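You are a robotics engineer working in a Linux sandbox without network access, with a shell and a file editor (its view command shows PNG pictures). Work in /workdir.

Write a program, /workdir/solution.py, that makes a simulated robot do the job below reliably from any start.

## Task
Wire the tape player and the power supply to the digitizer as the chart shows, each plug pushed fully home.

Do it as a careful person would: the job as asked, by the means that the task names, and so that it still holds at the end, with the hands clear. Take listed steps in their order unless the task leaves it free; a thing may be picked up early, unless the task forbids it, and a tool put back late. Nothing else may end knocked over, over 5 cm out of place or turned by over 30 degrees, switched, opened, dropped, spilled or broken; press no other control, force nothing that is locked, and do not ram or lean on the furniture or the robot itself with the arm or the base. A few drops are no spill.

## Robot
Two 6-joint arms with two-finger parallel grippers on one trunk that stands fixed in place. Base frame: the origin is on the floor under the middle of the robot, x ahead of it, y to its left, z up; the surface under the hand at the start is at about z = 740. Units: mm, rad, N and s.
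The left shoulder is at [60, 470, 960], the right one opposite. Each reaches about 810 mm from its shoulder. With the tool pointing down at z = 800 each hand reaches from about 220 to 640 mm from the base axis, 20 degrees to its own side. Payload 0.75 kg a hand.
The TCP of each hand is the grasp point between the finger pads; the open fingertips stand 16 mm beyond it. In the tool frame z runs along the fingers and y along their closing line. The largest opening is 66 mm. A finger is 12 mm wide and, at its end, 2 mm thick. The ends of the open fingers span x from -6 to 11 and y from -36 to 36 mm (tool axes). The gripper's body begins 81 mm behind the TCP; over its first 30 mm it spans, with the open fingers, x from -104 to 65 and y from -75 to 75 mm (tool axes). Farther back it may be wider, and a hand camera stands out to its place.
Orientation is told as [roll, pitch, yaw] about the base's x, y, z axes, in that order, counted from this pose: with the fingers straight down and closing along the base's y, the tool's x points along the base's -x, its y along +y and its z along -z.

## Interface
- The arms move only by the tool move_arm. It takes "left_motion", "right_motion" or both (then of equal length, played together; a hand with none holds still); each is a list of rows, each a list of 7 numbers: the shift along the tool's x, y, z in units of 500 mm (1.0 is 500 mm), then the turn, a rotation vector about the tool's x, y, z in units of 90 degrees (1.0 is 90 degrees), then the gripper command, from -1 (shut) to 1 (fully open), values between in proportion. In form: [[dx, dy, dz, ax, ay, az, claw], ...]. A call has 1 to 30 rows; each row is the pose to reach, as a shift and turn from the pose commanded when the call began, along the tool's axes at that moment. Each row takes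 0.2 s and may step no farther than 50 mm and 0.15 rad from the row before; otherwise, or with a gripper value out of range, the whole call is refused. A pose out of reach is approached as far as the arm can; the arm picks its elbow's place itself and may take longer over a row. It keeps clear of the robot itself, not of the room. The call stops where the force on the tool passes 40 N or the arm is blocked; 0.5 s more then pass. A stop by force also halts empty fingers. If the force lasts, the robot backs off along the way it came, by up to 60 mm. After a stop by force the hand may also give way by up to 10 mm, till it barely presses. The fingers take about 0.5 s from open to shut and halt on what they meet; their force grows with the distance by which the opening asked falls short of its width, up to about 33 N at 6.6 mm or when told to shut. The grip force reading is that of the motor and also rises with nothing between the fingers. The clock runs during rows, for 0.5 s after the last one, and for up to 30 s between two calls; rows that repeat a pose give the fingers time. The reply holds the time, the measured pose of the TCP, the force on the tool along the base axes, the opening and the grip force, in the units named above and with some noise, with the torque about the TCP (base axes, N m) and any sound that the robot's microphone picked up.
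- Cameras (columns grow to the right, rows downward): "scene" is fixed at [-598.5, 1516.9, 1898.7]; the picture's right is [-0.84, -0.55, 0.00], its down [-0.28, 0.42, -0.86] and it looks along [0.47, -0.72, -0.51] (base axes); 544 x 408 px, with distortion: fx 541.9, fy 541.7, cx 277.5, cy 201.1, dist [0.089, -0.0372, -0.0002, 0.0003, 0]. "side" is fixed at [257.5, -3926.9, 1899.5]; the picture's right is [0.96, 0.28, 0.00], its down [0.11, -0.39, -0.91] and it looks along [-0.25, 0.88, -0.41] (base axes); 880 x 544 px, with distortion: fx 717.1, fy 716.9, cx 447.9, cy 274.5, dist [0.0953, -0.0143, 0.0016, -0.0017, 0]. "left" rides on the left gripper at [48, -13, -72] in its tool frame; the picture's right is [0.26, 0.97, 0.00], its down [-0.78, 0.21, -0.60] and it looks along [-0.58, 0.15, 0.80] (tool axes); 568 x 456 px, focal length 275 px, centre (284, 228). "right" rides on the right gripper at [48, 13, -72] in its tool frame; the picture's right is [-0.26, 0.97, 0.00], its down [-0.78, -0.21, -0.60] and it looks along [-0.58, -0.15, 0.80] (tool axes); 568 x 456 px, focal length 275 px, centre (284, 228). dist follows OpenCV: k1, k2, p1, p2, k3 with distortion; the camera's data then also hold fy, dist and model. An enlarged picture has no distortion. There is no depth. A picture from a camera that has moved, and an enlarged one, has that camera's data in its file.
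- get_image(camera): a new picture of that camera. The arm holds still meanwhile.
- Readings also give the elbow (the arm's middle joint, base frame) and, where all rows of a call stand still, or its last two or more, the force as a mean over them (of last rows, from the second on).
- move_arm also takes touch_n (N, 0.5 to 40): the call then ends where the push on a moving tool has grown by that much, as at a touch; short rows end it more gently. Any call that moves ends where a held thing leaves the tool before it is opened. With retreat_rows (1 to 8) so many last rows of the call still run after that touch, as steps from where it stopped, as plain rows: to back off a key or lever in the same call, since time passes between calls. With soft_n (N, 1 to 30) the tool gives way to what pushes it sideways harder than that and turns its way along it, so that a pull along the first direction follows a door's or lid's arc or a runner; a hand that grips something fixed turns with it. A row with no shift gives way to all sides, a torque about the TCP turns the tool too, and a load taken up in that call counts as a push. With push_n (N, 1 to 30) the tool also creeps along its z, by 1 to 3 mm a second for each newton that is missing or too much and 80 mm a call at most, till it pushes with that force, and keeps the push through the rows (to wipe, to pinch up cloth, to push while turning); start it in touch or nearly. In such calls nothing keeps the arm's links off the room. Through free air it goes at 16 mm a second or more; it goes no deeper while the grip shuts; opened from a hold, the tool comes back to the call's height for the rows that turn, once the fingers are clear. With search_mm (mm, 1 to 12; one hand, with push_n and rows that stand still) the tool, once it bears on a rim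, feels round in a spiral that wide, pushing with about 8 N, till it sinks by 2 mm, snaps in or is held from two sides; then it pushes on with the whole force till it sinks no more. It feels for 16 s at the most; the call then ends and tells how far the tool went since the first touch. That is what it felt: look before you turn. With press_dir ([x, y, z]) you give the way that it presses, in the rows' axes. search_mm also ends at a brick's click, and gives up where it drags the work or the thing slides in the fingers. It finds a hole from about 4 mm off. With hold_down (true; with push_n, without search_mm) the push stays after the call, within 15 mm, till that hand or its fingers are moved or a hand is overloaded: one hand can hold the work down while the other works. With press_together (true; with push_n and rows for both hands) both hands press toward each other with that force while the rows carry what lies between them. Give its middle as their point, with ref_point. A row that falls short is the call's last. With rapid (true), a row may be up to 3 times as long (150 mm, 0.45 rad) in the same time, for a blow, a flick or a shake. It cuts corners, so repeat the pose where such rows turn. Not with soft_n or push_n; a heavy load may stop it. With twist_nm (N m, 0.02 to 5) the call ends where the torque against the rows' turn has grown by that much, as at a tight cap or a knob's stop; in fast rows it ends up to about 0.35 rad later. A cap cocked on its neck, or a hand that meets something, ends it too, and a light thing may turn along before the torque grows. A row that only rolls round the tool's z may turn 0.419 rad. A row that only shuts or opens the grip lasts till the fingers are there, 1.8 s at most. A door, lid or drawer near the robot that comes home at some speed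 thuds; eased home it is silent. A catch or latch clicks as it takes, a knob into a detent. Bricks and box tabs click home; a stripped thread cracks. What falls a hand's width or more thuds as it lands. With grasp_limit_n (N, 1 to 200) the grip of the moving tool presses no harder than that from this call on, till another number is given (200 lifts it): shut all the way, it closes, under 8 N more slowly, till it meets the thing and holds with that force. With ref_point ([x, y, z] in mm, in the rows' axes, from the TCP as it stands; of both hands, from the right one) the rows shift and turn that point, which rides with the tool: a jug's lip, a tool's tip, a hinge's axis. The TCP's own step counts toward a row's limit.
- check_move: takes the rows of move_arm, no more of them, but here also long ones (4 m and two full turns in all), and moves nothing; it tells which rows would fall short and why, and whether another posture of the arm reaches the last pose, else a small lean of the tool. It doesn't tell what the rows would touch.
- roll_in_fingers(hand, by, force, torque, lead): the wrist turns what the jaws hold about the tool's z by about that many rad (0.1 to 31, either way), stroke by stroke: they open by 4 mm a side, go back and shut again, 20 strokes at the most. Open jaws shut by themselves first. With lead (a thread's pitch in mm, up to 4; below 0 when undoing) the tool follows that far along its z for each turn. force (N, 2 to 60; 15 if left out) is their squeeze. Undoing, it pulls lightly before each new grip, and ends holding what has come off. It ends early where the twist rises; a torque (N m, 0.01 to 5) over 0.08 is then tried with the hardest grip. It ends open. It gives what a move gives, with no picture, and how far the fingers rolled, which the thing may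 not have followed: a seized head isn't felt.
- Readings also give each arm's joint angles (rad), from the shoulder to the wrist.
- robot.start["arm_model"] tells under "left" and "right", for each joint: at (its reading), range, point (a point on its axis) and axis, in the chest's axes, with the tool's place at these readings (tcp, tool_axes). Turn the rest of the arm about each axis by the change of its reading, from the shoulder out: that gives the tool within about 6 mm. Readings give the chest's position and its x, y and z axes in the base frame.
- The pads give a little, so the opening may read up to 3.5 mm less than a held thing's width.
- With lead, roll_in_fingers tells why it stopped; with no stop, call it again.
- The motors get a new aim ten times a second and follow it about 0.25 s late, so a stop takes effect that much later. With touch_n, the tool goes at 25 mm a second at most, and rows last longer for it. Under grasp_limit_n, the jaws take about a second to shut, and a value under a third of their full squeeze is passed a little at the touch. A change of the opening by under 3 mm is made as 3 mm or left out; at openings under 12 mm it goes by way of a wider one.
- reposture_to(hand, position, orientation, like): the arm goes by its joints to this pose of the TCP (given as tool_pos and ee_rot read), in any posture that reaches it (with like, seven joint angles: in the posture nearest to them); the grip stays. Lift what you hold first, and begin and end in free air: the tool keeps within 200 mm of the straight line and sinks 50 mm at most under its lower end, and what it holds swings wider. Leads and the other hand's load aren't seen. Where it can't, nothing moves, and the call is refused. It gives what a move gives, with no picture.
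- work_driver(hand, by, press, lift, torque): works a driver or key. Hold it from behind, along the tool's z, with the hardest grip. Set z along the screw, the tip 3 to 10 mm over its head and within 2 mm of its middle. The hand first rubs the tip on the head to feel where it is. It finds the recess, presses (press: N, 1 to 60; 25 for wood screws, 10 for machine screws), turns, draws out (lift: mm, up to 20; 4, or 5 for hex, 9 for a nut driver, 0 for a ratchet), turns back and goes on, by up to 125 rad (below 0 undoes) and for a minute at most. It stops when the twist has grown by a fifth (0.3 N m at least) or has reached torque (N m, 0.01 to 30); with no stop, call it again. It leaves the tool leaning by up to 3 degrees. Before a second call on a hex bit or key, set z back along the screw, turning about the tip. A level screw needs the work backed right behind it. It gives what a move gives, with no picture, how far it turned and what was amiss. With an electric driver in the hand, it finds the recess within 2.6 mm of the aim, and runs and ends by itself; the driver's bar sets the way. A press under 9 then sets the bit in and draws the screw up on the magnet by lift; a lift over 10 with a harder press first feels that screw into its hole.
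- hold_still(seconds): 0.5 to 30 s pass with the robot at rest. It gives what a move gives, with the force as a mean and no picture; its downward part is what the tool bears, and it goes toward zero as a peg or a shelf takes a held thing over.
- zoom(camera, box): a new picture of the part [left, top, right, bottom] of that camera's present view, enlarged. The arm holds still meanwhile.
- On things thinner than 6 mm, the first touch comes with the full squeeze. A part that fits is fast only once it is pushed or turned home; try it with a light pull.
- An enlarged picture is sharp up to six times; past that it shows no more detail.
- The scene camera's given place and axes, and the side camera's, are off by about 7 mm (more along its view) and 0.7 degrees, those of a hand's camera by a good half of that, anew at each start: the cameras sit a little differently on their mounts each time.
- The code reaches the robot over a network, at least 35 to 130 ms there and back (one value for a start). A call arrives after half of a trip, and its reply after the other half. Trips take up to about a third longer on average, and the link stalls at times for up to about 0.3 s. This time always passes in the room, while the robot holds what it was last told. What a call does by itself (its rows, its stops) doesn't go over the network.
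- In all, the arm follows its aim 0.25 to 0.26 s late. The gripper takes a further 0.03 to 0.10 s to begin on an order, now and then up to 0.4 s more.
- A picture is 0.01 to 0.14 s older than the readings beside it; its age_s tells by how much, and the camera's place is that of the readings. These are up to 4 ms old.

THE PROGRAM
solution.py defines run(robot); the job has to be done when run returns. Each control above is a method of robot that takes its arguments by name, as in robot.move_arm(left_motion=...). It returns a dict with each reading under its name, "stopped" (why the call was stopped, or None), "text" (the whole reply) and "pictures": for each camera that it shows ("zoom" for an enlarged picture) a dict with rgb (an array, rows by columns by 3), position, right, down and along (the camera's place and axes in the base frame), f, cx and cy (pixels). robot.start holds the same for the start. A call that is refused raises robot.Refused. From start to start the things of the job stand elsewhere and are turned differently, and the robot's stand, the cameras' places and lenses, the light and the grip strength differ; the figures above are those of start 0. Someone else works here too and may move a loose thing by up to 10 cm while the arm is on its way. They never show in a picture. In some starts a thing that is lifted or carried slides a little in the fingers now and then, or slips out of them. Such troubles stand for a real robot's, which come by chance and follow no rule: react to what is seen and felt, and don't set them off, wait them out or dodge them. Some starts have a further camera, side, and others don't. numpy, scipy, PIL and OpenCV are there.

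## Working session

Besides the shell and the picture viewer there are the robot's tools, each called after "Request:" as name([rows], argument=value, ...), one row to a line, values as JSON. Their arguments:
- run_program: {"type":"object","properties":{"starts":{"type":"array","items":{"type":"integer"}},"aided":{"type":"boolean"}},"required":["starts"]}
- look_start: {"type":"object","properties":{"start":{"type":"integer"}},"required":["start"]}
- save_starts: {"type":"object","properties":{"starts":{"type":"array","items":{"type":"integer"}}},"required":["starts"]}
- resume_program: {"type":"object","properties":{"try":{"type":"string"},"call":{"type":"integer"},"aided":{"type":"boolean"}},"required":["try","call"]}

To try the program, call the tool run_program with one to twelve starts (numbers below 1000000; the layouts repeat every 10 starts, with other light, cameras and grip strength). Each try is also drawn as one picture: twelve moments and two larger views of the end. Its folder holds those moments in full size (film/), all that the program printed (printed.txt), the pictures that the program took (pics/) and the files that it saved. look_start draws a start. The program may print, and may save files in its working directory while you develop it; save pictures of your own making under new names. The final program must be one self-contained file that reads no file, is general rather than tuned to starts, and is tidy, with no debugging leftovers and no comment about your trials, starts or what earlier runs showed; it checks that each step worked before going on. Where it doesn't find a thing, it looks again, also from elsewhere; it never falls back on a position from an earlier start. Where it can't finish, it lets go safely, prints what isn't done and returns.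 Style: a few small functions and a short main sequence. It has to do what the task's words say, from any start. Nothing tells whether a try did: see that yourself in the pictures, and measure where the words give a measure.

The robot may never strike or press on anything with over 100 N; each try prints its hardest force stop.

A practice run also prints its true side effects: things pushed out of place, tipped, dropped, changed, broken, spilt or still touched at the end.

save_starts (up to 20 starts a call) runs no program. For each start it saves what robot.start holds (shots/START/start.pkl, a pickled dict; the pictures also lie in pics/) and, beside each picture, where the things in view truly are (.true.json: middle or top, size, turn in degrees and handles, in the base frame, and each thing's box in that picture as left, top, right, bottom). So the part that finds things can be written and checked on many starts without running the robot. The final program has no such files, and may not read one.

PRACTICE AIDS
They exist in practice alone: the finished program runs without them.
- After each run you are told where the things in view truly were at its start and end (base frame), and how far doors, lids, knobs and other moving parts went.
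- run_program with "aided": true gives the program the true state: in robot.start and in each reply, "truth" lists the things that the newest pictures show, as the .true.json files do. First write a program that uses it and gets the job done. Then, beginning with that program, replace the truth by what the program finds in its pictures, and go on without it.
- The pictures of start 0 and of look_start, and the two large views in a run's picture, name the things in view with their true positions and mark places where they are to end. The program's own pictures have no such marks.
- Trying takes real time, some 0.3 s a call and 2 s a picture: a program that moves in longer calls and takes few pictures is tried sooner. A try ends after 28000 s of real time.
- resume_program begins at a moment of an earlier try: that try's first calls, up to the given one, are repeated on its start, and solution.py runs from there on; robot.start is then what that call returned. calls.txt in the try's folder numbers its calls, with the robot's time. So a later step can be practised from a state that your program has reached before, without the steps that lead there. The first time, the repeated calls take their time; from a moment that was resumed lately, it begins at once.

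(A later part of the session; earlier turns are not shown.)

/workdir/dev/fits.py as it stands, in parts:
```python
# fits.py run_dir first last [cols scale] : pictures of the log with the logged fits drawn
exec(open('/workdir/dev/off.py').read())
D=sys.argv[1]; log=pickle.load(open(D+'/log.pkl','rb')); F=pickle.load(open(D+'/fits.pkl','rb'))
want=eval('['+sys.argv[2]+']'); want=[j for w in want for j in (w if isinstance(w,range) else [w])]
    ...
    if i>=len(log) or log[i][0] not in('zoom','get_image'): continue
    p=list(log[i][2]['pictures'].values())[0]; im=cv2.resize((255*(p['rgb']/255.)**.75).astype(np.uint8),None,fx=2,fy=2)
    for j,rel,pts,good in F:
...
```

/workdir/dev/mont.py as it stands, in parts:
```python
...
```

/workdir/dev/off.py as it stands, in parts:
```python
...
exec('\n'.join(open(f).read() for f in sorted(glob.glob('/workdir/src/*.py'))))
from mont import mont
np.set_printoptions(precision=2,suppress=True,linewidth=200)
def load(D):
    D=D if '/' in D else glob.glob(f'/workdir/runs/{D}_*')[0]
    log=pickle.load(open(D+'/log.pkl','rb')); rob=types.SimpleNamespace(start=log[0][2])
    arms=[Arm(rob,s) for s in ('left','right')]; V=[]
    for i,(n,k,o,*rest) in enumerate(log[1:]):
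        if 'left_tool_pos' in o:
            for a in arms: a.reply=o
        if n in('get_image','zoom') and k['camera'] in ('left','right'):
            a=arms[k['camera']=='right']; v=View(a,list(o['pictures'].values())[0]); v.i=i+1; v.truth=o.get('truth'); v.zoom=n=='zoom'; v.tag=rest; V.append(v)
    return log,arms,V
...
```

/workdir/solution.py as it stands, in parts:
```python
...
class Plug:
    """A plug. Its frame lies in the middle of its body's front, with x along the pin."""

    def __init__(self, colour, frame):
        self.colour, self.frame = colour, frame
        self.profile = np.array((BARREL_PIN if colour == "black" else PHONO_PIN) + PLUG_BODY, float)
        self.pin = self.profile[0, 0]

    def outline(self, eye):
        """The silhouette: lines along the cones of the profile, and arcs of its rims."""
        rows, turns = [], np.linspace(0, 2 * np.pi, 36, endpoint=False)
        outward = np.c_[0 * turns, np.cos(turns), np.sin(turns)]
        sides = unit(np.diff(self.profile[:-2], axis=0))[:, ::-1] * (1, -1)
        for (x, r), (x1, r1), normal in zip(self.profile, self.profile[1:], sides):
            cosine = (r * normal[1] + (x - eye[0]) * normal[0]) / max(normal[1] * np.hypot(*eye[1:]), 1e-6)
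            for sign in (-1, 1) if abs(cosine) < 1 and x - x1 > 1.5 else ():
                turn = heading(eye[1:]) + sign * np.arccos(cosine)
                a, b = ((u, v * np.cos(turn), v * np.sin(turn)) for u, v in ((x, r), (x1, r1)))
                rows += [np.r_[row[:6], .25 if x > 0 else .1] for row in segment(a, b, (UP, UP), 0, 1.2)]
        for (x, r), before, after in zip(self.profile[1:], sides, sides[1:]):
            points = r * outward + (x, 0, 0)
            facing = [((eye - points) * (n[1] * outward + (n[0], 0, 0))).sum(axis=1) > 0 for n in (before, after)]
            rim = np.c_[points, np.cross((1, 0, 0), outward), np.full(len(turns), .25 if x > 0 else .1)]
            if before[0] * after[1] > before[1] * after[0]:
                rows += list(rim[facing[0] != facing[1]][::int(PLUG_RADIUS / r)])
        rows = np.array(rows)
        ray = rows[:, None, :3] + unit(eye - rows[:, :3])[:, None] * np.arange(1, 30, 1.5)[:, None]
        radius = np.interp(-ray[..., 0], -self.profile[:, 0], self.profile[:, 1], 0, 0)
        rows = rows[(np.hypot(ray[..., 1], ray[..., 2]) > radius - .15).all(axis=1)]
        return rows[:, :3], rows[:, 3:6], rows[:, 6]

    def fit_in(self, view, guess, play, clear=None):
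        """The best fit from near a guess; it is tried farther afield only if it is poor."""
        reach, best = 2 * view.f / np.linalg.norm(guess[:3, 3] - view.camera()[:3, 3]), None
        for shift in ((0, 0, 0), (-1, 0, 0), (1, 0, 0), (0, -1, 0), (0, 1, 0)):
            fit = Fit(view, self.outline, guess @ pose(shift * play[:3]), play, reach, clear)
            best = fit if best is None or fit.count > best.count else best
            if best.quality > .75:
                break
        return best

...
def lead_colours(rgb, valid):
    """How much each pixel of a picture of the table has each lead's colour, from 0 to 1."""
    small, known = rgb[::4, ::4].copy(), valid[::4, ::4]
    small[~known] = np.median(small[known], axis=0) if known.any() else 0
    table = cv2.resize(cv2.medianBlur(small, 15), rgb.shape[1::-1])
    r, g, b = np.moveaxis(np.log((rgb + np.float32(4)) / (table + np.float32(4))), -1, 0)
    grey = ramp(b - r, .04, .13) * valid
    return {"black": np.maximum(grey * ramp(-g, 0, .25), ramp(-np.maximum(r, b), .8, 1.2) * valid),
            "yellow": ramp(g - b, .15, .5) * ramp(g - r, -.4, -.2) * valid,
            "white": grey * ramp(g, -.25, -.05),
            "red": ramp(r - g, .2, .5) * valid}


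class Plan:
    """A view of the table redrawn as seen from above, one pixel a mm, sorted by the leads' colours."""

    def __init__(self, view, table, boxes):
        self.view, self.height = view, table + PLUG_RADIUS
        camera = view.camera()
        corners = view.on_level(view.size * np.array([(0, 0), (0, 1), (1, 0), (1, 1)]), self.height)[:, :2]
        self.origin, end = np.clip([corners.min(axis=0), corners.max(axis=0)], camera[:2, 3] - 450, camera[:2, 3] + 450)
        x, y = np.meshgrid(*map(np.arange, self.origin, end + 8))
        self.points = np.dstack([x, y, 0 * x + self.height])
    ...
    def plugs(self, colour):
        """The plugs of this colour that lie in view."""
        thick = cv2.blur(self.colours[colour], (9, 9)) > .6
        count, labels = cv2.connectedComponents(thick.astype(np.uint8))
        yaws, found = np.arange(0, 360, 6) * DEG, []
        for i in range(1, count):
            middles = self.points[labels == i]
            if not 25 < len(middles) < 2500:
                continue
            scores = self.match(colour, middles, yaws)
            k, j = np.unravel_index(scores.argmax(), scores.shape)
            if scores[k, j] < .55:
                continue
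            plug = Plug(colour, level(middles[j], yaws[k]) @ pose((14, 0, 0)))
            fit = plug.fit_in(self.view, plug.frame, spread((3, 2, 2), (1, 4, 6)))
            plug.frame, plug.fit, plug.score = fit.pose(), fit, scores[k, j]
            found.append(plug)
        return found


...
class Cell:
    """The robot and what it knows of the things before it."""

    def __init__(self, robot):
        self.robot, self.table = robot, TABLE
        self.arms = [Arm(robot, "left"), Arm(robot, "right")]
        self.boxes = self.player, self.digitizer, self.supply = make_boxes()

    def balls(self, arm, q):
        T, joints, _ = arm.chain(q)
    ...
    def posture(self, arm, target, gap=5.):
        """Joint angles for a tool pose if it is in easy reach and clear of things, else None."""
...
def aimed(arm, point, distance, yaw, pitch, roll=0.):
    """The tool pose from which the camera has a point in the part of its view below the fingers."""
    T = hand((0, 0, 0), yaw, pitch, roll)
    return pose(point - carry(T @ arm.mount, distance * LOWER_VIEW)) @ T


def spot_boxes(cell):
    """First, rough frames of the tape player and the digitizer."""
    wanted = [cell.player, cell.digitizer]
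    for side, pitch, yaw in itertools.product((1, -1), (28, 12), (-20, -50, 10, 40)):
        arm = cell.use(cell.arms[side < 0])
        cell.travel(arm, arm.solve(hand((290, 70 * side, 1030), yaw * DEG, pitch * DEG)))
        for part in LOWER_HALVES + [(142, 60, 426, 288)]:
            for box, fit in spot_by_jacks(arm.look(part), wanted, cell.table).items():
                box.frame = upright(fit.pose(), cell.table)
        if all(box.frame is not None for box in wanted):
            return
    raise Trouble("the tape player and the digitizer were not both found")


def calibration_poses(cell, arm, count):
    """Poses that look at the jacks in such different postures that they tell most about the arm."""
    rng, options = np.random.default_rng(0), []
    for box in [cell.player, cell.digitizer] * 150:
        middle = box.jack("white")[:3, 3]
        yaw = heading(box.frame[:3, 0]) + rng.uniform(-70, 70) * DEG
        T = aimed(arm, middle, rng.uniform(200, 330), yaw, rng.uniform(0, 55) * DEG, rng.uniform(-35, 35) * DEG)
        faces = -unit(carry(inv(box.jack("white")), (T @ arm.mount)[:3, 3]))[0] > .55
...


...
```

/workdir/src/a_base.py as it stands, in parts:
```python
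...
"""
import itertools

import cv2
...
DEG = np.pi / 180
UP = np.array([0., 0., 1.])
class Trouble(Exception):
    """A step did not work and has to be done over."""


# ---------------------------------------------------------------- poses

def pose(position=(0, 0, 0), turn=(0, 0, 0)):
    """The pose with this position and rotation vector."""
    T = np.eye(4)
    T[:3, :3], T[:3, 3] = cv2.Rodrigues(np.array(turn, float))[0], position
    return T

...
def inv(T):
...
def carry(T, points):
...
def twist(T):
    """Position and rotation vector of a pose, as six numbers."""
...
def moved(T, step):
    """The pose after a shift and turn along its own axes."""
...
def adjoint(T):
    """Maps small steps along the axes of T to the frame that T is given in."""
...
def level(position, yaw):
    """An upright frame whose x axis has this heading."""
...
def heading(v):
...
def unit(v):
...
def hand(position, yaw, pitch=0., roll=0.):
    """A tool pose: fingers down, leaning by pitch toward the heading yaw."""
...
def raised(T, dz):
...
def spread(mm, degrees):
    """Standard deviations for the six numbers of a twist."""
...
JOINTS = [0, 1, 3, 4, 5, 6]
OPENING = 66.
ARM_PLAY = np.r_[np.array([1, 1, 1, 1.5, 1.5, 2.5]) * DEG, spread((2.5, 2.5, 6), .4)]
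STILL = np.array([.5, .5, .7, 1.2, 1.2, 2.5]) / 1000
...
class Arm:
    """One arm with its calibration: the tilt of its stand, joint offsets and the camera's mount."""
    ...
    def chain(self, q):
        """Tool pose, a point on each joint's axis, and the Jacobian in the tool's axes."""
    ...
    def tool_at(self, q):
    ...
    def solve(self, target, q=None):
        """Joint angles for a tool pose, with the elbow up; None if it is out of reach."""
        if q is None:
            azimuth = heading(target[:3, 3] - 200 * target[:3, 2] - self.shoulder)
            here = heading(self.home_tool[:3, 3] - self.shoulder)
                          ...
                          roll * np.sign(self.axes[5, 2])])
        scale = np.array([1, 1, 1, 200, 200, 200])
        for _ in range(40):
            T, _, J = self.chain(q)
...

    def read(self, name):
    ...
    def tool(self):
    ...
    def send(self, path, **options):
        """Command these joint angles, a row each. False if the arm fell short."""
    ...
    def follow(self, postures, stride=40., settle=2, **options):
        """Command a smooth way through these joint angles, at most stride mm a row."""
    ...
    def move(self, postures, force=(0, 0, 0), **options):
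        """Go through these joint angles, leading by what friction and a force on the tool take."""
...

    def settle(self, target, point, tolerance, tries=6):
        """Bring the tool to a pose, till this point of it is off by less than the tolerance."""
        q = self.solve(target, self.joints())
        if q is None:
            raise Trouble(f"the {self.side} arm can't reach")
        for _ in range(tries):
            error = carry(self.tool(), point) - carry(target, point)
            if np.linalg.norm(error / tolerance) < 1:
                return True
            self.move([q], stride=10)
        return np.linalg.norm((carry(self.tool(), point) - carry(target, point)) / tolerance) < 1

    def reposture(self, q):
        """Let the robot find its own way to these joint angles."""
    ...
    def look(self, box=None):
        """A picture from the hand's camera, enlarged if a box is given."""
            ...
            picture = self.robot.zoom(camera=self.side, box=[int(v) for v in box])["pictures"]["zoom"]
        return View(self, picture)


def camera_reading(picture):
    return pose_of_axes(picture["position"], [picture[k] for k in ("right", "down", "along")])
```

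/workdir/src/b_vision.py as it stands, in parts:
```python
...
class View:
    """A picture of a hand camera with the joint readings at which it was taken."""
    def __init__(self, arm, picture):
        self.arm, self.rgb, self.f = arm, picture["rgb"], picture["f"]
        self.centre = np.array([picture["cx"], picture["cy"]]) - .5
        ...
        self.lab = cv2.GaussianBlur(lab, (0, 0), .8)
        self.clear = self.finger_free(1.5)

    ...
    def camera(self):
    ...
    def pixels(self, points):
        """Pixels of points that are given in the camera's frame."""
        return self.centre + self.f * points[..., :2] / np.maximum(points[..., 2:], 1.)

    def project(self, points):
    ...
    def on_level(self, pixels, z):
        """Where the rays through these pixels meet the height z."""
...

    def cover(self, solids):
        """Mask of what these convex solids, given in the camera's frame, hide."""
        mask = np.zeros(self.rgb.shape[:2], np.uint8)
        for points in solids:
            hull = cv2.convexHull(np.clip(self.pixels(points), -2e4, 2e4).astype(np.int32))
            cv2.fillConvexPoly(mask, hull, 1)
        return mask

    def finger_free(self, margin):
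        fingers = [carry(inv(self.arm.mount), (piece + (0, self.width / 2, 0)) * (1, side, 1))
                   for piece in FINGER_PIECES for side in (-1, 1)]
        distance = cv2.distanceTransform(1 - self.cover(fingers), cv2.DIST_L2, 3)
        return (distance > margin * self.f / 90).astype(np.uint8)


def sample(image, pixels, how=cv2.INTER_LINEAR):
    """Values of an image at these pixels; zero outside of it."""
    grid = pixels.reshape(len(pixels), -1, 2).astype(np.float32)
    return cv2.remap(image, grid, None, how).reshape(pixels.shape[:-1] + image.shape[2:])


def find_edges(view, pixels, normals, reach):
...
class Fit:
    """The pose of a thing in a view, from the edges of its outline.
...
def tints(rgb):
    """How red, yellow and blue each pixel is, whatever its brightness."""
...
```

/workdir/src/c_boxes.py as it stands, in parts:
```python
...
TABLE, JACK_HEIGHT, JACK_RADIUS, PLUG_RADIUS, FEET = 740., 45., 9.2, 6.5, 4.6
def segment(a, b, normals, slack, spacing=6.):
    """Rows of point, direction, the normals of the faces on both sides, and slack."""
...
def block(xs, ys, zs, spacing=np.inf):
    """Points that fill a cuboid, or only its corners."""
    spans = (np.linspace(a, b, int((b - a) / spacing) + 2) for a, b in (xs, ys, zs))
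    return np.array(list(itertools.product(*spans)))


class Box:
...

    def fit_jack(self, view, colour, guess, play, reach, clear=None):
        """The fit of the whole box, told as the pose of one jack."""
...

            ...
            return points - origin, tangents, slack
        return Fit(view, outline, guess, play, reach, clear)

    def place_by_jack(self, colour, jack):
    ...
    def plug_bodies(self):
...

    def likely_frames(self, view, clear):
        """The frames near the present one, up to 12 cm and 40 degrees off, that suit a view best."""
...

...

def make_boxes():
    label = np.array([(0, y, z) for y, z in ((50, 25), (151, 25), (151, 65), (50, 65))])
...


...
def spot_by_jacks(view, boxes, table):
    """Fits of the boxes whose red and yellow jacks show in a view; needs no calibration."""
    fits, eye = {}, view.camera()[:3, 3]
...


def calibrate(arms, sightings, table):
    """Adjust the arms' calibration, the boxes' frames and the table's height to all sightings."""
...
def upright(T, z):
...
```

View /workdir/tmp/m0.png

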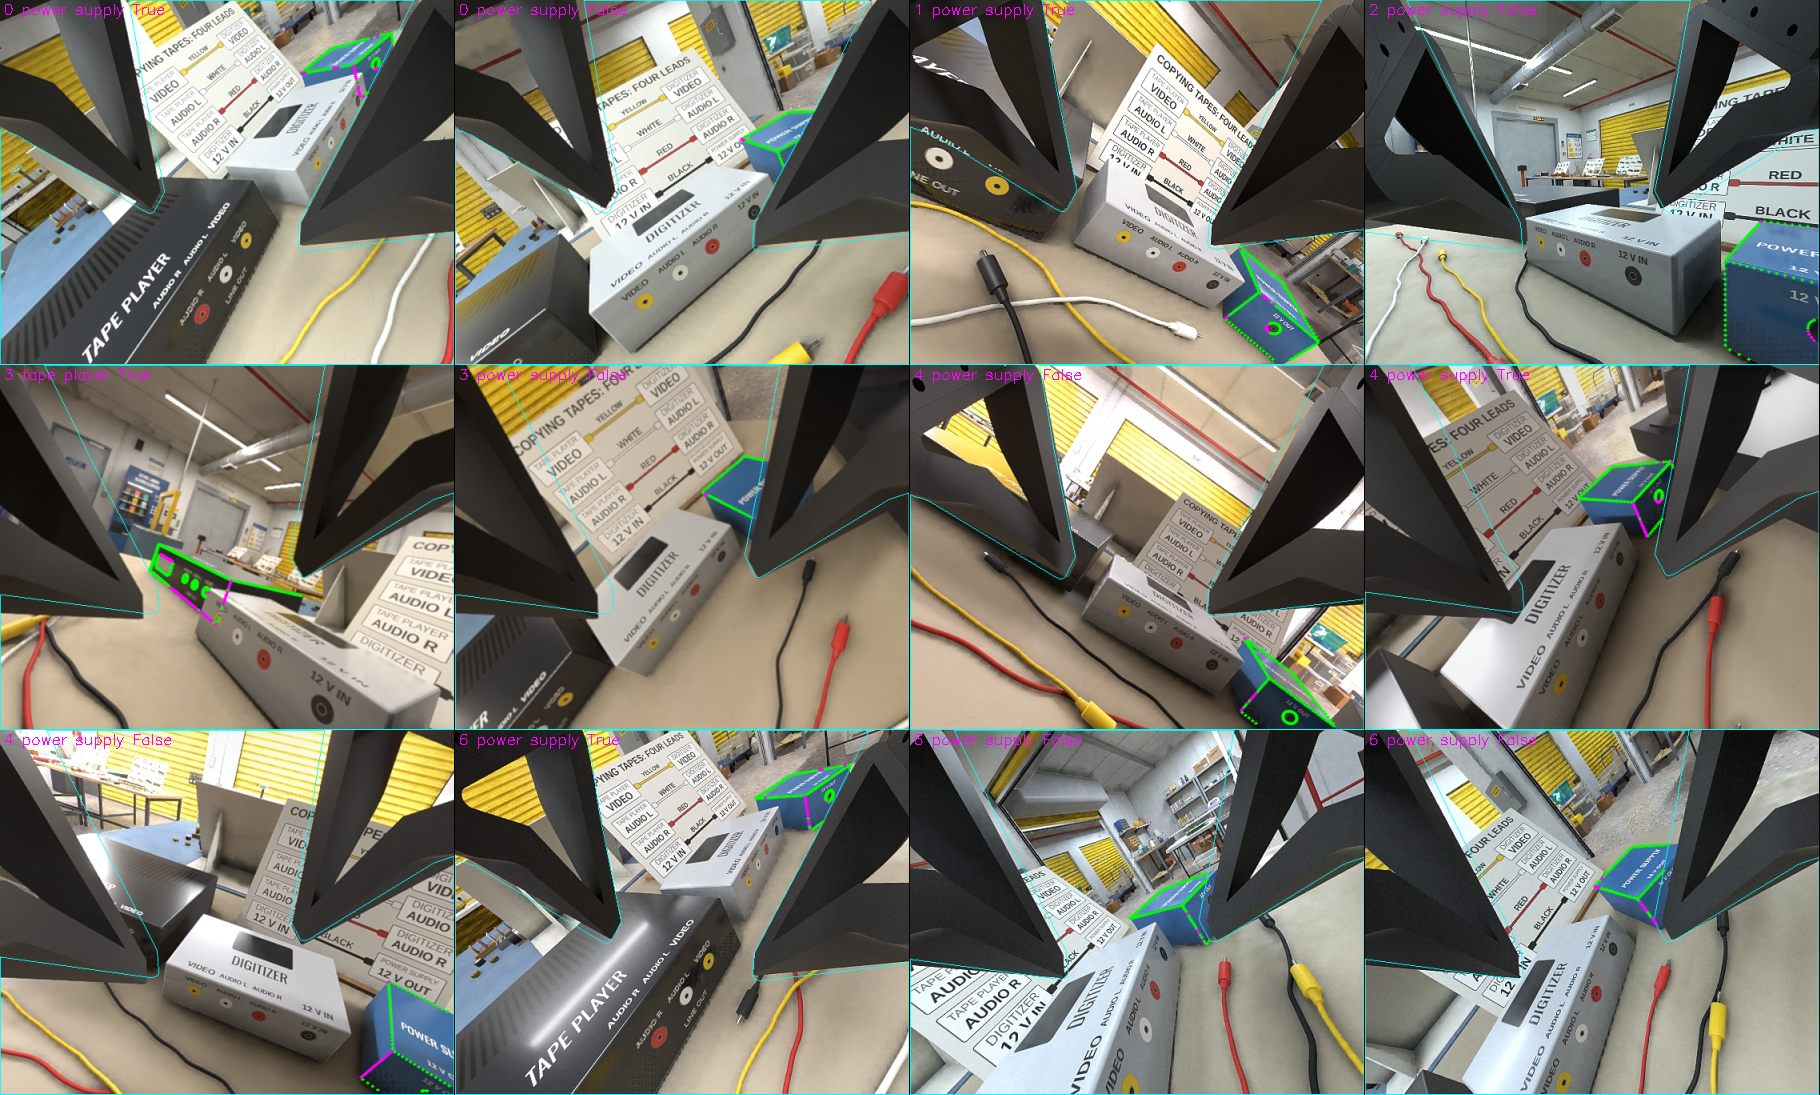

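```bash
cd /workdir && python3 - <<'EOF'
p='src/c_boxes.py'; s=open(p).read()
old=s[s.index('    def likely_frames'):s.index('def make_boxes')]
new='''    def painted(self, view, frame, shifts=np.zeros((1, 3))):
        """How much of the box's own colour shows where it should, for each shift of a frame."""
        paint = np.float32(tints(view.rgb)[self.paint[0]] > .1) - .4 * view.clear
        return sample(paint, view.project(carry(frame, self.paint[1])[:, None] + shifts)).mean(axis=0)

    def likely_frames(self, view):
        """The frames that suit a view best, up to 12 cm and 40 degrees from the present one."""
        dx, dy = (cv2.Sobel(view.lab, cv2.CV_32F, *order) / 4 for order in ((1, 0), (0, 1)))
        steep = np.array([np.linalg.norm(dx * np.cos(a) + dy * np.sin(a), axis=2) for a in np.arange(8) * np.pi / 8])
        sharp, grow = np.float32((steep > 3) & (steep > .95 * steep.max(axis=0))), np.ones((int(view.f / 40) | 1,) * 2)
        edges = [(cv2.dilate(image, grow) - .4) * view.clear for image in sharp]
        shifts, found = block((-120, 120), (-120, 120), (0, 0), 6), []
        for turn in np.arange(-39, 40, 3) * DEG:
            frame = self.frame @ pose(turn=UP * turn)
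            points, tangents, _ = (rows[::3] for rows in self.outline(carry(inv(frame), view.camera()[:3, 3])))
            along = view.project(carry(frame, points + tangents)) - view.project(carry(frame, points))
            bins = np.round(heading(along.T) * 8 / np.pi + 4).astype(int) % 8
            pixels = view.project(carry(frame, points)[:, None] + shifts)
            scores = 15 * self.painted(view, frame, shifts)
            scores += sum(sample(edges[k], pixels[bins == k]).sum(axis=0) for k in set(bins))
            found.append((scores.max(), pose(shifts[scores.argmax()]) @ frame))
        return [frame for _, frame in sorted(found, key=lambda item: -item[0])[:6]]

    def find_in(self, view):
        """Set the frame by a view, also if the box has been moved. False if it isn't seen."""
        fits = [Fit(view, self.outline, frame, spread((6, 6, 1), (.3, .3, 3)), view.f / 40)
                for frame in [self.frame] + self.likely_frames(view)]
        fit = max(fits, key=lambda fit: fit.count * fit.quality ** 2)
        note("find", self.name, fit.count, fit.quality, self.painted(view, fit.pose())[0], twist(inv(self.frame) @ fit.pose()) / spread(1, 1), fit=fit)
        if fit.count < 70 or fit.quality < .6 or self.painted(view, fit.pose())[0] < -.15:
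            return False
        self.frame = upright(fit.pose(), self.frame[2, 3])
        return True


'''
s=s.replace(old,new)
s=s.replace('''    spans = (np.linspace(a, b, int((b - a) / spacing) + 2) for a, b in (xs, ys, zs))''','''    spans = (np.unique(np.linspace(a, b, int((b - a) / spacing) + 2)) for a, b in (xs, ys, zs))''')
s=s.replace('''    def fit_jack(self, view, colour, guess, play, reach, clear=None):''','''    def fit_jack(self, view, colour, guess, play):''').replace("return Fit(view, outline, guess, play, reach, clear)","return Fit(view, outline, guess, play, view.f / 60)")
open(p,'w').write(s)

p='src/b_vision.py'; s=open(p).read()
old=s[s.index('    def cover('):s.index('def sample(')]
new='''    def cover(self, solids):
        """Mask of what these convex solids hide."""
        mask = np.zeros(self.rgb.shape[:2], np.uint8)
        for points in solids:
            cv2.fillConvexPoly(mask, cv2.convexHull(self.project(points).astype(np.int32)), 1)
        return mask

    def finger_free(self, sides, margin):
        """Mask of what shows past the fingers on these sides, with a margin in mm."""
        fingers = [carry(self.tool(), (piece + (0, self.width / 2, 0)) * (1, side, 1))
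                   for piece in FINGER_PIECES for side in sides]
        distance = cv2.distanceTransform(1 - self.cover(fingers), cv2.DIST_L2, 3)
        return (distance > margin * self.f / 90).astype(np.uint8)

    def hide(self, solids):
        """Leave out what lies behind these solids."""
        self.clear = self.clear * (1 - cv2.dilate(self.cover(solids), np.ones((5, 5))))
        return self


'''
s=s.replace(old,new).replace("self.finger_free(1.5)","self.finger_free((-1, 1), 1.5)")
s=s.replace("        return self.centre + self.f * points[..., :2] / np.maximum(points[..., 2:], 1.)","        return np.clip(self.centre + self.f * points[..., :2] / np.maximum(points[..., 2:], 1.), -2e4, 2e4)")
s=s.replace("self.arm, self.rgb, self.f = arm,","self.arm, self.rgb, self.f = arm,")
open(p,'w').write(s)

p='src/a_base.py'; s=open(p).read()
s=s.replace('''    def settle(self, target, point, tolerance, tries=6):
        """Bring the tool to a pose, till this point of it is off by less than the tolerance."""
        q = self.solve(target, self.joints())
        if q is None:
            raise Trouble(f"the {self.side} arm can't reach")
        for _ in range(tries):
            error = carry(self.tool(), point) - carry(target, point)
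            if np.linalg.norm(error / tolerance) < 1:
                return True
            self.move([q], stride=10)
        return np.linalg.norm((carry(self.tool(), point) - carry(target, point)) / tolerance) < 1
''','''    def glide(self, target, stride=15., **options):
        """Move the tool to a pose along a straight line."""
        start, postures = self.tool(), [self.joints()]
        step = twist(inv(start) @ target)
        for part in np.linspace(0, 1, int(np.linalg.norm(step[:3]) / 25) + 2)[1:]:
            postures.append(self.solve(moved(start, step * part), postures[-1]))
            if postures[-1] is None:
                raise Trouble(f"the {self.side} arm can't reach")
        return self.move(postures[1:], stride=stride, **options)

    def settle(self, target, point, tolerance, tries=6):
        """Bring the tool to a pose, till this point of it is within the tolerance; gives what is left."""
        def miss():
            return np.linalg.norm((carry(self.tool(), point) - carry(target, point)) / tolerance)
        for _ in range(tries):
            if miss() < 1:
                break
            self.glide(target, stride=10)
        return miss()

    def grip(self, opening):
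        """Set the fingers with the arm at rest; gives the width that they stop at."""
        self.opening = opening
        self.send([self.aim + self.offset] * 5)
        return float(self.read("grip_width"))
''')
s=s.replace('''        scale = np.array([1, 1, 1, 200, 200, 200])
''','''        if np.linalg.norm(target[:3, 3] - HAND_LENGTH * target[:3, 2] - carry(self.stand, self.shoulder)) > ARM_LENGTH:
            return None
        scale = np.array([1, 1, 1, 200, 200, 200])
''').replace("target[:3, 3] - 200 * target[:3, 2]","target[:3, 3] - HAND_LENGTH * target[:3, 2]").replace("OPENING = 66.\n","OPENING, HAND_LENGTH, ARM_LENGTH = 66., 199.7, 604.\n")
s=s.replace('''        return View(self, picture)
''','''        return View(self, picture)

    def look_at(self, point, zoom):
        """A picture enlarged so many times round a point."""
        x, y, z = carry(inv(self.tool() @ self.mount), point)
        half = PICTURE / zoom / 2
        middle = np.clip(PICTURE / 2 + FOCAL_LENGTH * np.array([x, y]) / max(z, 1), half, PICTURE - half)
        return self.look((*(middle - half), *(middle + half)))
''').replace("ARM_PLAY =","PICTURE, FOCAL_LENGTH = np.array([568, 456]), 275.\nARM_PLAY =",1)
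open(p,'w').write(s)
EOF
cat > src/d_plugs.py <<'EOF'


# ---------------------------------------------------------------- the plugs

PLUG_BODY = [(0, PLUG_RADIUS), (-27, PLUG_RADIUS), (-28, 5.5), (-28, 4.3), (-38, 3.1), (-38, 2), (-46, 2)]
PHONO_PIN, BARREL_PIN = [(14, 0), (14, .6), (12, 1.6), (0, 1.6)], [(10, 0), (10, 1.3), (8.3, 2.75), (0, 2.75)]
MIDDLE = np.array([-14., 0, 0])


class Plug:
    """A plug. Its frame lies in the middle of its body's front, with x along the pin."""

    def __init__(self, colour, frame, pin_shows=True):
        self.colour, self.frame, self.crowding = colour, frame, 0.
        pin = (BARREL_PIN if colour == "black" else PHONO_PIN) if pin_shows else [(0, 0)]
        self.profile = np.array(pin + PLUG_BODY, float)
        self.pin = self.profile[0, 0]

    def middle(self):
        return carry(self.frame, MIDDLE)

    def outline(self, eye):
        """The silhouette: lines along the cones of the profile, and arcs of its rims."""
        rows, turns = [], np.linspace(0, 2 * np.pi, 36, endpoint=False)
        outward = np.c_[0 * turns, np.cos(turns), np.sin(turns)]
        sides = unit(np.diff(self.profile[:-2], axis=0))[:, ::-1] * (1, -1)
        for (x, r), (x1, r1), normal in zip(self.profile, self.profile[1:], sides):
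            cosine = (r * normal[1] + (x - eye[0]) * normal[0]) / max(normal[1] * np.hypot(*eye[1:]), 1e-6)
            for sign in (-1, 1) if abs(cosine) < 1 and x - x1 > 1.5 else ():
                turn = heading(eye[1:]) + sign * np.arccos(cosine)
                a, b = ((u, v * np.cos(turn), v * np.sin(turn)) for u, v in ((x, r), (x1, r1)))
                rows += [np.r_[row[:6], .25 if x > 0 else .1] for row in segment(a, b, (UP, UP), 0, 1.2)]
        for (x, r), before, after in zip(self.profile[1:], sides, sides[1:]):
            points = r * outward + (x, 0, 0)
            facing = [((eye - points) * (n[1] * outward + (n[0], 0, 0))).sum(axis=1) > 0 for n in (before, after)]
            rim = np.c_[points, np.cross((1, 0, 0), outward), np.full(len(turns), .25 if x > 0 else .1)]
            if before[0] * after[1] > before[1] * after[0]:
                rows += list(rim[facing[0] != facing[1]][::int(PLUG_RADIUS / r)])
        rows = np.array(rows)
        ray = rows[:, None, :3] + unit(eye - rows[:, :3])[:, None] * np.arange(1, 30, 1.5)[:, None]
        radius = np.interp(-ray[..., 0], -self.profile[:, 0], self.profile[:, 1], 0, 0)
        rows = rows[(np.hypot(ray[..., 1], ray[..., 2]) > radius - .15).all(axis=1)]
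        return rows[:, :3], rows[:, 3:6], rows[:, 6]

    def fit_in(self, view, guess, play, clear=None):
        """The best fit from near a guess; it is tried farther afield only if it is poor."""
        reach, best = 2 * view.f / np.linalg.norm(guess[:3, 3] - view.camera()[:3, 3]), None
        for shift in ((0, 0, 0), (-1, 0, 0), (1, 0, 0), (0, -1, 0), (0, 1, 0), (-2, 0, 0), (2, 0, 0)):
            fit = Fit(view, self.outline, guess @ pose(shift * play[:3]), play, reach, clear)
            best = fit if best is None or fit.count > best.count else best
            if best.quality > .85:
                break
        return best

    def hull(self):
        turns = np.arange(12) * np.pi / 6
        return np.array([(x, r * np.cos(a), r * np.sin(a)) for x, r in self.profile for a in turns])


def patch(xs, ys):
    return np.array([(x, y, 0) for x in xs for y in ys], float)


def ramp(values, low, high):
    return np.clip((values - low) / (high - low), 0, 1)


# Patches round a plug's middle, and how much its colour there counts for or against a plug.
PLUG_PATTERN = [(patch(range(-11, 13, 3), (-4.5, 4.5)), .7), (patch(range(-36, -15, 2), (0,)), .3),
                (patch(range(-12, 13, 5), (-11, 11)), -.5), (patch(range(-30, -18, 3), (-7, 7)), -.3),
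                (patch(range(19, 27, 2), (-5.5, 5.5)), -.3), (patch((32, 36), range(-6, 7, 3)), -.6)]
CABLE_PATTERN = [(patch(range(-12, 13, 3), (0,)), 1), (patch(range(-10, 11, 4), (-6, 6)), -1)]
BESIDE_PLUG = patch(range(-13, 8, 2), (-14, -12, -10, 10, 12, 14))
BESIDE_CABLE = patch(range(-12, 13, 3), (-15, -12, -9, -7, 7, 9, 12, 15))
PLANK_FRONT, PLANK_BOTTOM, PLANK_TOP = 183., 770., 837.


def lead_colours(rgb, valid):
    """How much each pixel of a picture of the table has each lead's colour, from 0 to 1."""
    small, known = rgb[::4, ::4].copy(), valid[::4, ::4]
    small[~known] = np.median(small[known], axis=0) if known.any() else 0
    table = cv2.resize(cv2.medianBlur(small, 15), rgb.shape[1::-1])
    r, g, b = np.moveaxis(np.log((rgb + np.float32(4)) / (table + np.float32(4))), -1, 0)
    grey = ramp(b - r, .04, .13) * valid
    return {"black": np.maximum(grey * ramp(-g, 0, .25), ramp(-np.maximum(r, b), .8, 1.2) * valid),
            "yellow": ramp(g - b, .15, .5) * ramp(g - r, -.4, -.2) * valid,
            "white": grey * ramp(g, -.25, -.05),
            "red": ramp(r - g, .2, .5) * valid}


class Plan:
    """A view of the table redrawn as seen from above, one pixel a mm, sorted by the leads' colours."""

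    def __init__(self, view, table, boxes):
        self.view, self.height = view, table + PLUG_RADIUS
        eye = view.camera()[:3, 3]
        above = eye[2] - self.height
        corners = view.on_level(view.size * np.array([(0, 0), (0, 1), (1, 0), (1, 1)]), self.height)[:, :2]
        self.origin, end = np.clip([corners.min(axis=0), corners.max(axis=0)], eye[:2] - 450, eye[:2] + 450)
        x, y = np.meshgrid(*map(np.arange, self.origin, end + 8))
        self.points = np.dstack([x, y, 0 * x + self.height])
        pixels = view.project(self.points)
        hidden = view.cover([solid for box in boxes for solid in [box.body(1)] + box.plug_bodies()])
        self.valid = sample(view.clear * (1 - hidden), pixels, cv2.INTER_NEAREST) > 0
        self.valid &= np.linalg.norm(self.points - eye, axis=2) < 1.8 * above
        for z in (PLANK_BOTTOM, PLANK_TOP):
            self.valid &= x + (eye[0] - x) * (z - self.height) / above > PLANK_FRONT
        self.rgb = sample(cv2.GaussianBlur(view.rgb, (0, 0), .3 + view.f / above / 3), pixels)
        self.colours = lead_colours(self.rgb, self.valid)
        self.clutter = np.max(list(self.colours.values()), axis=0)

    def at(self, image, points):
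        """The mean of an image over each of these sets of points."""
        pixels = points.reshape(-1, points.shape[-2], 3)[..., :2] - self.origin
        return sample(np.asarray(image, np.float32), pixels).mean(axis=1)

    def sees(self, places, margin):
        return self.at(self.valid, places[:, None] + patch(*[(-margin, 0, margin)] * 2)) > .99

    def match(self, colour, pattern, places, yaws):
        """How well a pattern fits at each of these headings and places, up to 1."""
        scores = 0
        for points, weight in pattern:
            image = np.where(self.valid, self.colours[colour], weight < 0) - np.float32(weight < 0)
            means = [self.at(image, places[:, None] + carry(level((0, 0, 0), yaw), points)) for yaw in yaws]
            scores = scores + weight * (np.array(means) + (weight < 0))
        return scores

    def plugs(self, colour):
        """The plugs of this colour that lie in view."""
        thick = cv2.blur(self.colours[colour], (9, 9)) > .6
        count, labels = cv2.connectedComponents(thick.astype(np.uint8))
        yaws = np.arange(0, 360, 6) * DEG
        for places in (self.points[labels == i] for i in range(1, count)):
            scores = self.match(colour, PLUG_PATTERN, places, yaws) if 25 < len(places) < 2500 else np.zeros(1)
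            if scores.max() < .55:
                continue
            k = scores.max(axis=1).argmax()
            plug = Plug(colour, level(places[scores[k] > scores.max() - .03].mean(axis=0), yaws[k]) @ pose(-MIDDLE))
            fit = plug.fit_in(self.view, plug.frame, spread((3, 2, 2), (1, 4, 6)))
            if fit.quality > .55 and fit.quality + scores.max() > 1.35:
                middle = carry(fit.pose(), MIDDLE)
                if middle[2] < self.height + 2.5 * self.view.camera()[2, 3] / self.height:
                    middle = self.view.on_level(self.view.project(middle), self.height)
                around = level(middle, heading(fit.pose()[:3, 0]))
                plug.frame, plug.crowding = around @ pose(-MIDDLE), self.at(self.clutter, carry(around, BESIDE_PLUG))[0]
                yield plug

    def cables(self, colour):
        """Frames on this colour's cable, x along it, where it lies free enough to be pinched."""
        places, yaws, found = self.points[self.colours[colour] > .7][::2], np.arange(0, 180, 6) * DEG, []
        if len(places):
            scores = self.match(colour, CABLE_PATTERN, places, yaws)
            for j in np.argsort(-scores.max(axis=0))[:(scores.max(axis=0) > .8).sum()]:
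                frame = level(places[j], yaws[scores[:, j].argmax()])
                if all(np.linalg.norm(places[j] - other[:3, 3]) > 12 for other in found):
                    found.append(frame)
        return [frame for frame in found if self.at(self.clutter, carry(frame, BESIDE_CABLE))[0] < .04]
EOF
cat > src/f_cell.py <<'EOF'


# ---------------------------------------------------------------- the work place

# Points of the gripper in the tool frame: its rail, the two housings and the wrist; then a finger.
GRIPPER = np.vstack([block((-18, 20), (-75, 75), (-93, -70), 20), block((-104, -55), (-24, 24), (-133, -102), 20),
                     block((38, 65), (-26, 26), (-90, -66), 20), block((-33, 33), (-33, 33), (-200, -93), 40)])
FINGER_RIBS = np.array([[(-2, 2, 16), (8.3, 2, 16), (3, 2, 16)], [(-18, 9, -30), (15, 9, -30), (0, 25, -30)],
                        [(-23, 16, -45), (21, 16, -45), (0, 32, -45)], [(-23, 26, -70), (21, 26, -70), (0, 32, -70)]])
FINGER_POINTS = np.vstack([np.linspace(a, b, n).reshape(-1, 3) for a, b, n in zip(FINGER_RIBS, FINGER_RIBS[1:], (12, 4, 4))])
LOWER_VIEW = unit(np.array([0., -.4, 1.]))
LOWER_HALVES = [(0, 0, 310, 248), (258, 0, 568, 248)]
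TUCKED = (-.35, 1.9, 0, 1.3)
TRAVEL_HEIGHT = 140.


class Cell:
    """The robot and what it knows of the things before it."""

    def __init__(self, robot):
        self.robot, self.table = robot, TABLE
        self.arms = [Arm(robot, "left"), Arm(robot, "right")]
        self.boxes = self.player, self.digitizer, self.supply = make_boxes()
        self.plugs, self.cables, self.failures = [], [], []
        self.places = block((200, 900), (-660, 660), (TABLE, TABLE), 20)
        self.interest, self.clutter = np.zeros(len(self.places)), np.zeros(len(self.places))

    def open_boxes(self, colour):
        return [box for box in self.boxes if colour in box.jacks and colour not in box.filled]

    def open_jacks(self):
        return [(box, colour) for box in self.boxes for colour in box.jacks if colour not in box.filled]

    def gaps(self, points):
        """How far these points are from the boxes, the chart behind them and the robot's plank."""
        gaps = [np.hypot(*np.maximum(points[:, [0, 2]] - (PLANK_FRONT, PLANK_TOP), 0).T)]
        gaps += [box.distance(points) for box in self.boxes if box.frame is not None]
        if self.digitizer.frame is not None:
            x, y, z = carry(inv(self.digitizer.frame), points).T
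            gaps.append(np.max([165 + .25 * z - x, z - 300, y - 220], axis=0))
        return np.min(gaps, axis=0)

    def room(self, arm, q, opening=OPENING):
        """The least gap between the arm and anything that it must not touch."""
        T, joints, _ = arm.chain(q)
        fingers = carry(T, np.vstack([(FINGER_POINTS + (0, opening / 2, 0)) * (1, side, 1) for side in (-1, 1)]))
        body = carry(T, GRIPPER)
        links = np.vstack([np.linspace(joints[1], joints[2], 6)[2:], np.linspace(joints[2], joints[4], 7)[1:]])
        return min(self.gaps(np.vstack([fingers, body])).min(), self.gaps(links).min() - 45,
                   body[:, 2].min() - self.table - 4, links[:, 2].min() - self.table - 45)

    def strain(self, arm, q, opening=OPENING, gap=2.):
        """How awkward a posture is: 0 when it is easy, infinite when it is out of the question."""
        if q is None:
            return np.inf
        inside = min(np.minimum(a - arm.limits[:, 0], arm.limits[:, 1] - a).min() for a in (q, q - arm.offset))
        margins = np.array([q[2] - .5, q[4] - .35, inside - .02, self.room(arm, q, opening) - gap])
        return np.inf if margins.min() < 0 else 2 * (np.maximum(1 - margins / (.6, .5, .15, 12), 0) ** 2).sum()

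    def above(self, arm, q, height):
        """The posture with the tool raised to this height over the table, drawn in if need be."""
        T = arm.tool_at(q)
        rise, inward = max(0, self.table + height - T[2, 3]), unit((arm.shoulder - T[:3, 3]) * (1, 1, 0))
        for share in (0, .2, .4, .8):
            up = arm.solve(pose(rise * (UP + share * inward)) @ T, q)
            if up is not None and up[2] > min(q[2], .7) - .05:
                return up
        return q

    def travel(self, arm, q):
        """Go to these joint angles over the things on the table, drawing the arm in if need be."""
        a, b = (self.above(arm, end, TRAVEL_HEIGHT) for end in (arm.joints(), q))
        rooms = [self.room(arm, between) for between in np.linspace(a, b, 10)]
        way = [a, b, q]
        if min(rooms) < min(15, rooms[0] - 2, rooms[-1] - 2):
            way[1:1] = [np.r_[end[0], TUCKED, end[5]] if arm.opening else self.above(arm, end, 210) for end in (a, b)]
        arm.follow(way, stride=40 if arm.opening else 30)
        if arm.reply["stopped"] or np.abs(arm.joints() - q).max() > .12:
            raise Trouble(f"the {arm.side} arm did not get through: {arm.reply['stopped']}")

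    def park(self, arm):
        rest = arm.solve(hand((270, 470 * np.sign(arm.shoulder[1]), 1080), 0))
        if np.abs(arm.joints() - rest).max() > .1:
            self.travel(arm, rest)
            arm.reposture(rest)

    def use(self, arm):
        self.park(self.arms[arm is self.arms[0]])
        return arm

    def face(self, point, distance, yaw, pitch):
        """Bring a hand's camera to look at a point, as nearly in this way as is easy; gives the arm."""
        options = []
        for arm, turn, lean in itertools.product(self.arms, (0, -25, 25, -55, 55), (0, 15, 30)):
            T = aimed(arm, point, distance, yaw + turn * DEG, pitch + lean * DEG)
            q = arm.solve(T) if T[2, 3] > self.table + 110 else None
            cost = self.strain(arm, q, gap=15) + abs(turn) / 30 + lean / 15
            if cost < np.inf:
                options.append((cost + np.linalg.norm(arm.tool()[:3, 3] - point) / 600, arm, q))
        if not options:
            raise Trouble("no arm can look there")
        _, arm, q = min(options, key=lambda option: option[0])
        arm.opening = OPENING
        self.travel(self.use(arm), q)
        return arm


def aimed(arm, point, distance, yaw, pitch, roll=0.):
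    """The tool pose from which the camera has a point in the part of its view below the fingers."""
    T = hand((0, 0, 0), yaw, pitch, roll)
    return pose(point - carry(T @ arm.mount, distance * LOWER_VIEW)) @ T


# ---------------------------------------------------------------- finding the boxes

def spot_boxes(cell):
    """First, rough frames of the tape player and the digitizer."""
    wanted = [cell.player, cell.digitizer]
    for side, pitch, yaw in itertools.product((1, -1), (28, 12), (-20, -50, 10, 40)):
        arm = cell.use(cell.arms[side < 0])
        cell.travel(arm, arm.solve(hand((290, 70 * side, 1030), yaw * DEG, pitch * DEG)))
        for part in LOWER_HALVES + [(142, 60, 426, 288)]:
            for box, fit in spot_by_jacks(arm.look(part), wanted, cell.table).items():
                box.frame = upright(fit.pose(), cell.table)
        if all(box.frame is not None for box in wanted):
            return
    raise Trouble("the tape player and the digitizer were not both found")


def calibration_poses(cell, arm, count):
    """Poses that look at the jacks in such different postures that they tell most about the arm."""
    rng, options = np.random.default_rng(0), []
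    for box in [cell.player, cell.digitizer] * 150:
        middle = box.jack("white")[:3, 3]
        yaw = heading(box.frame[:3, 0]) + rng.uniform(-70, 70) * DEG
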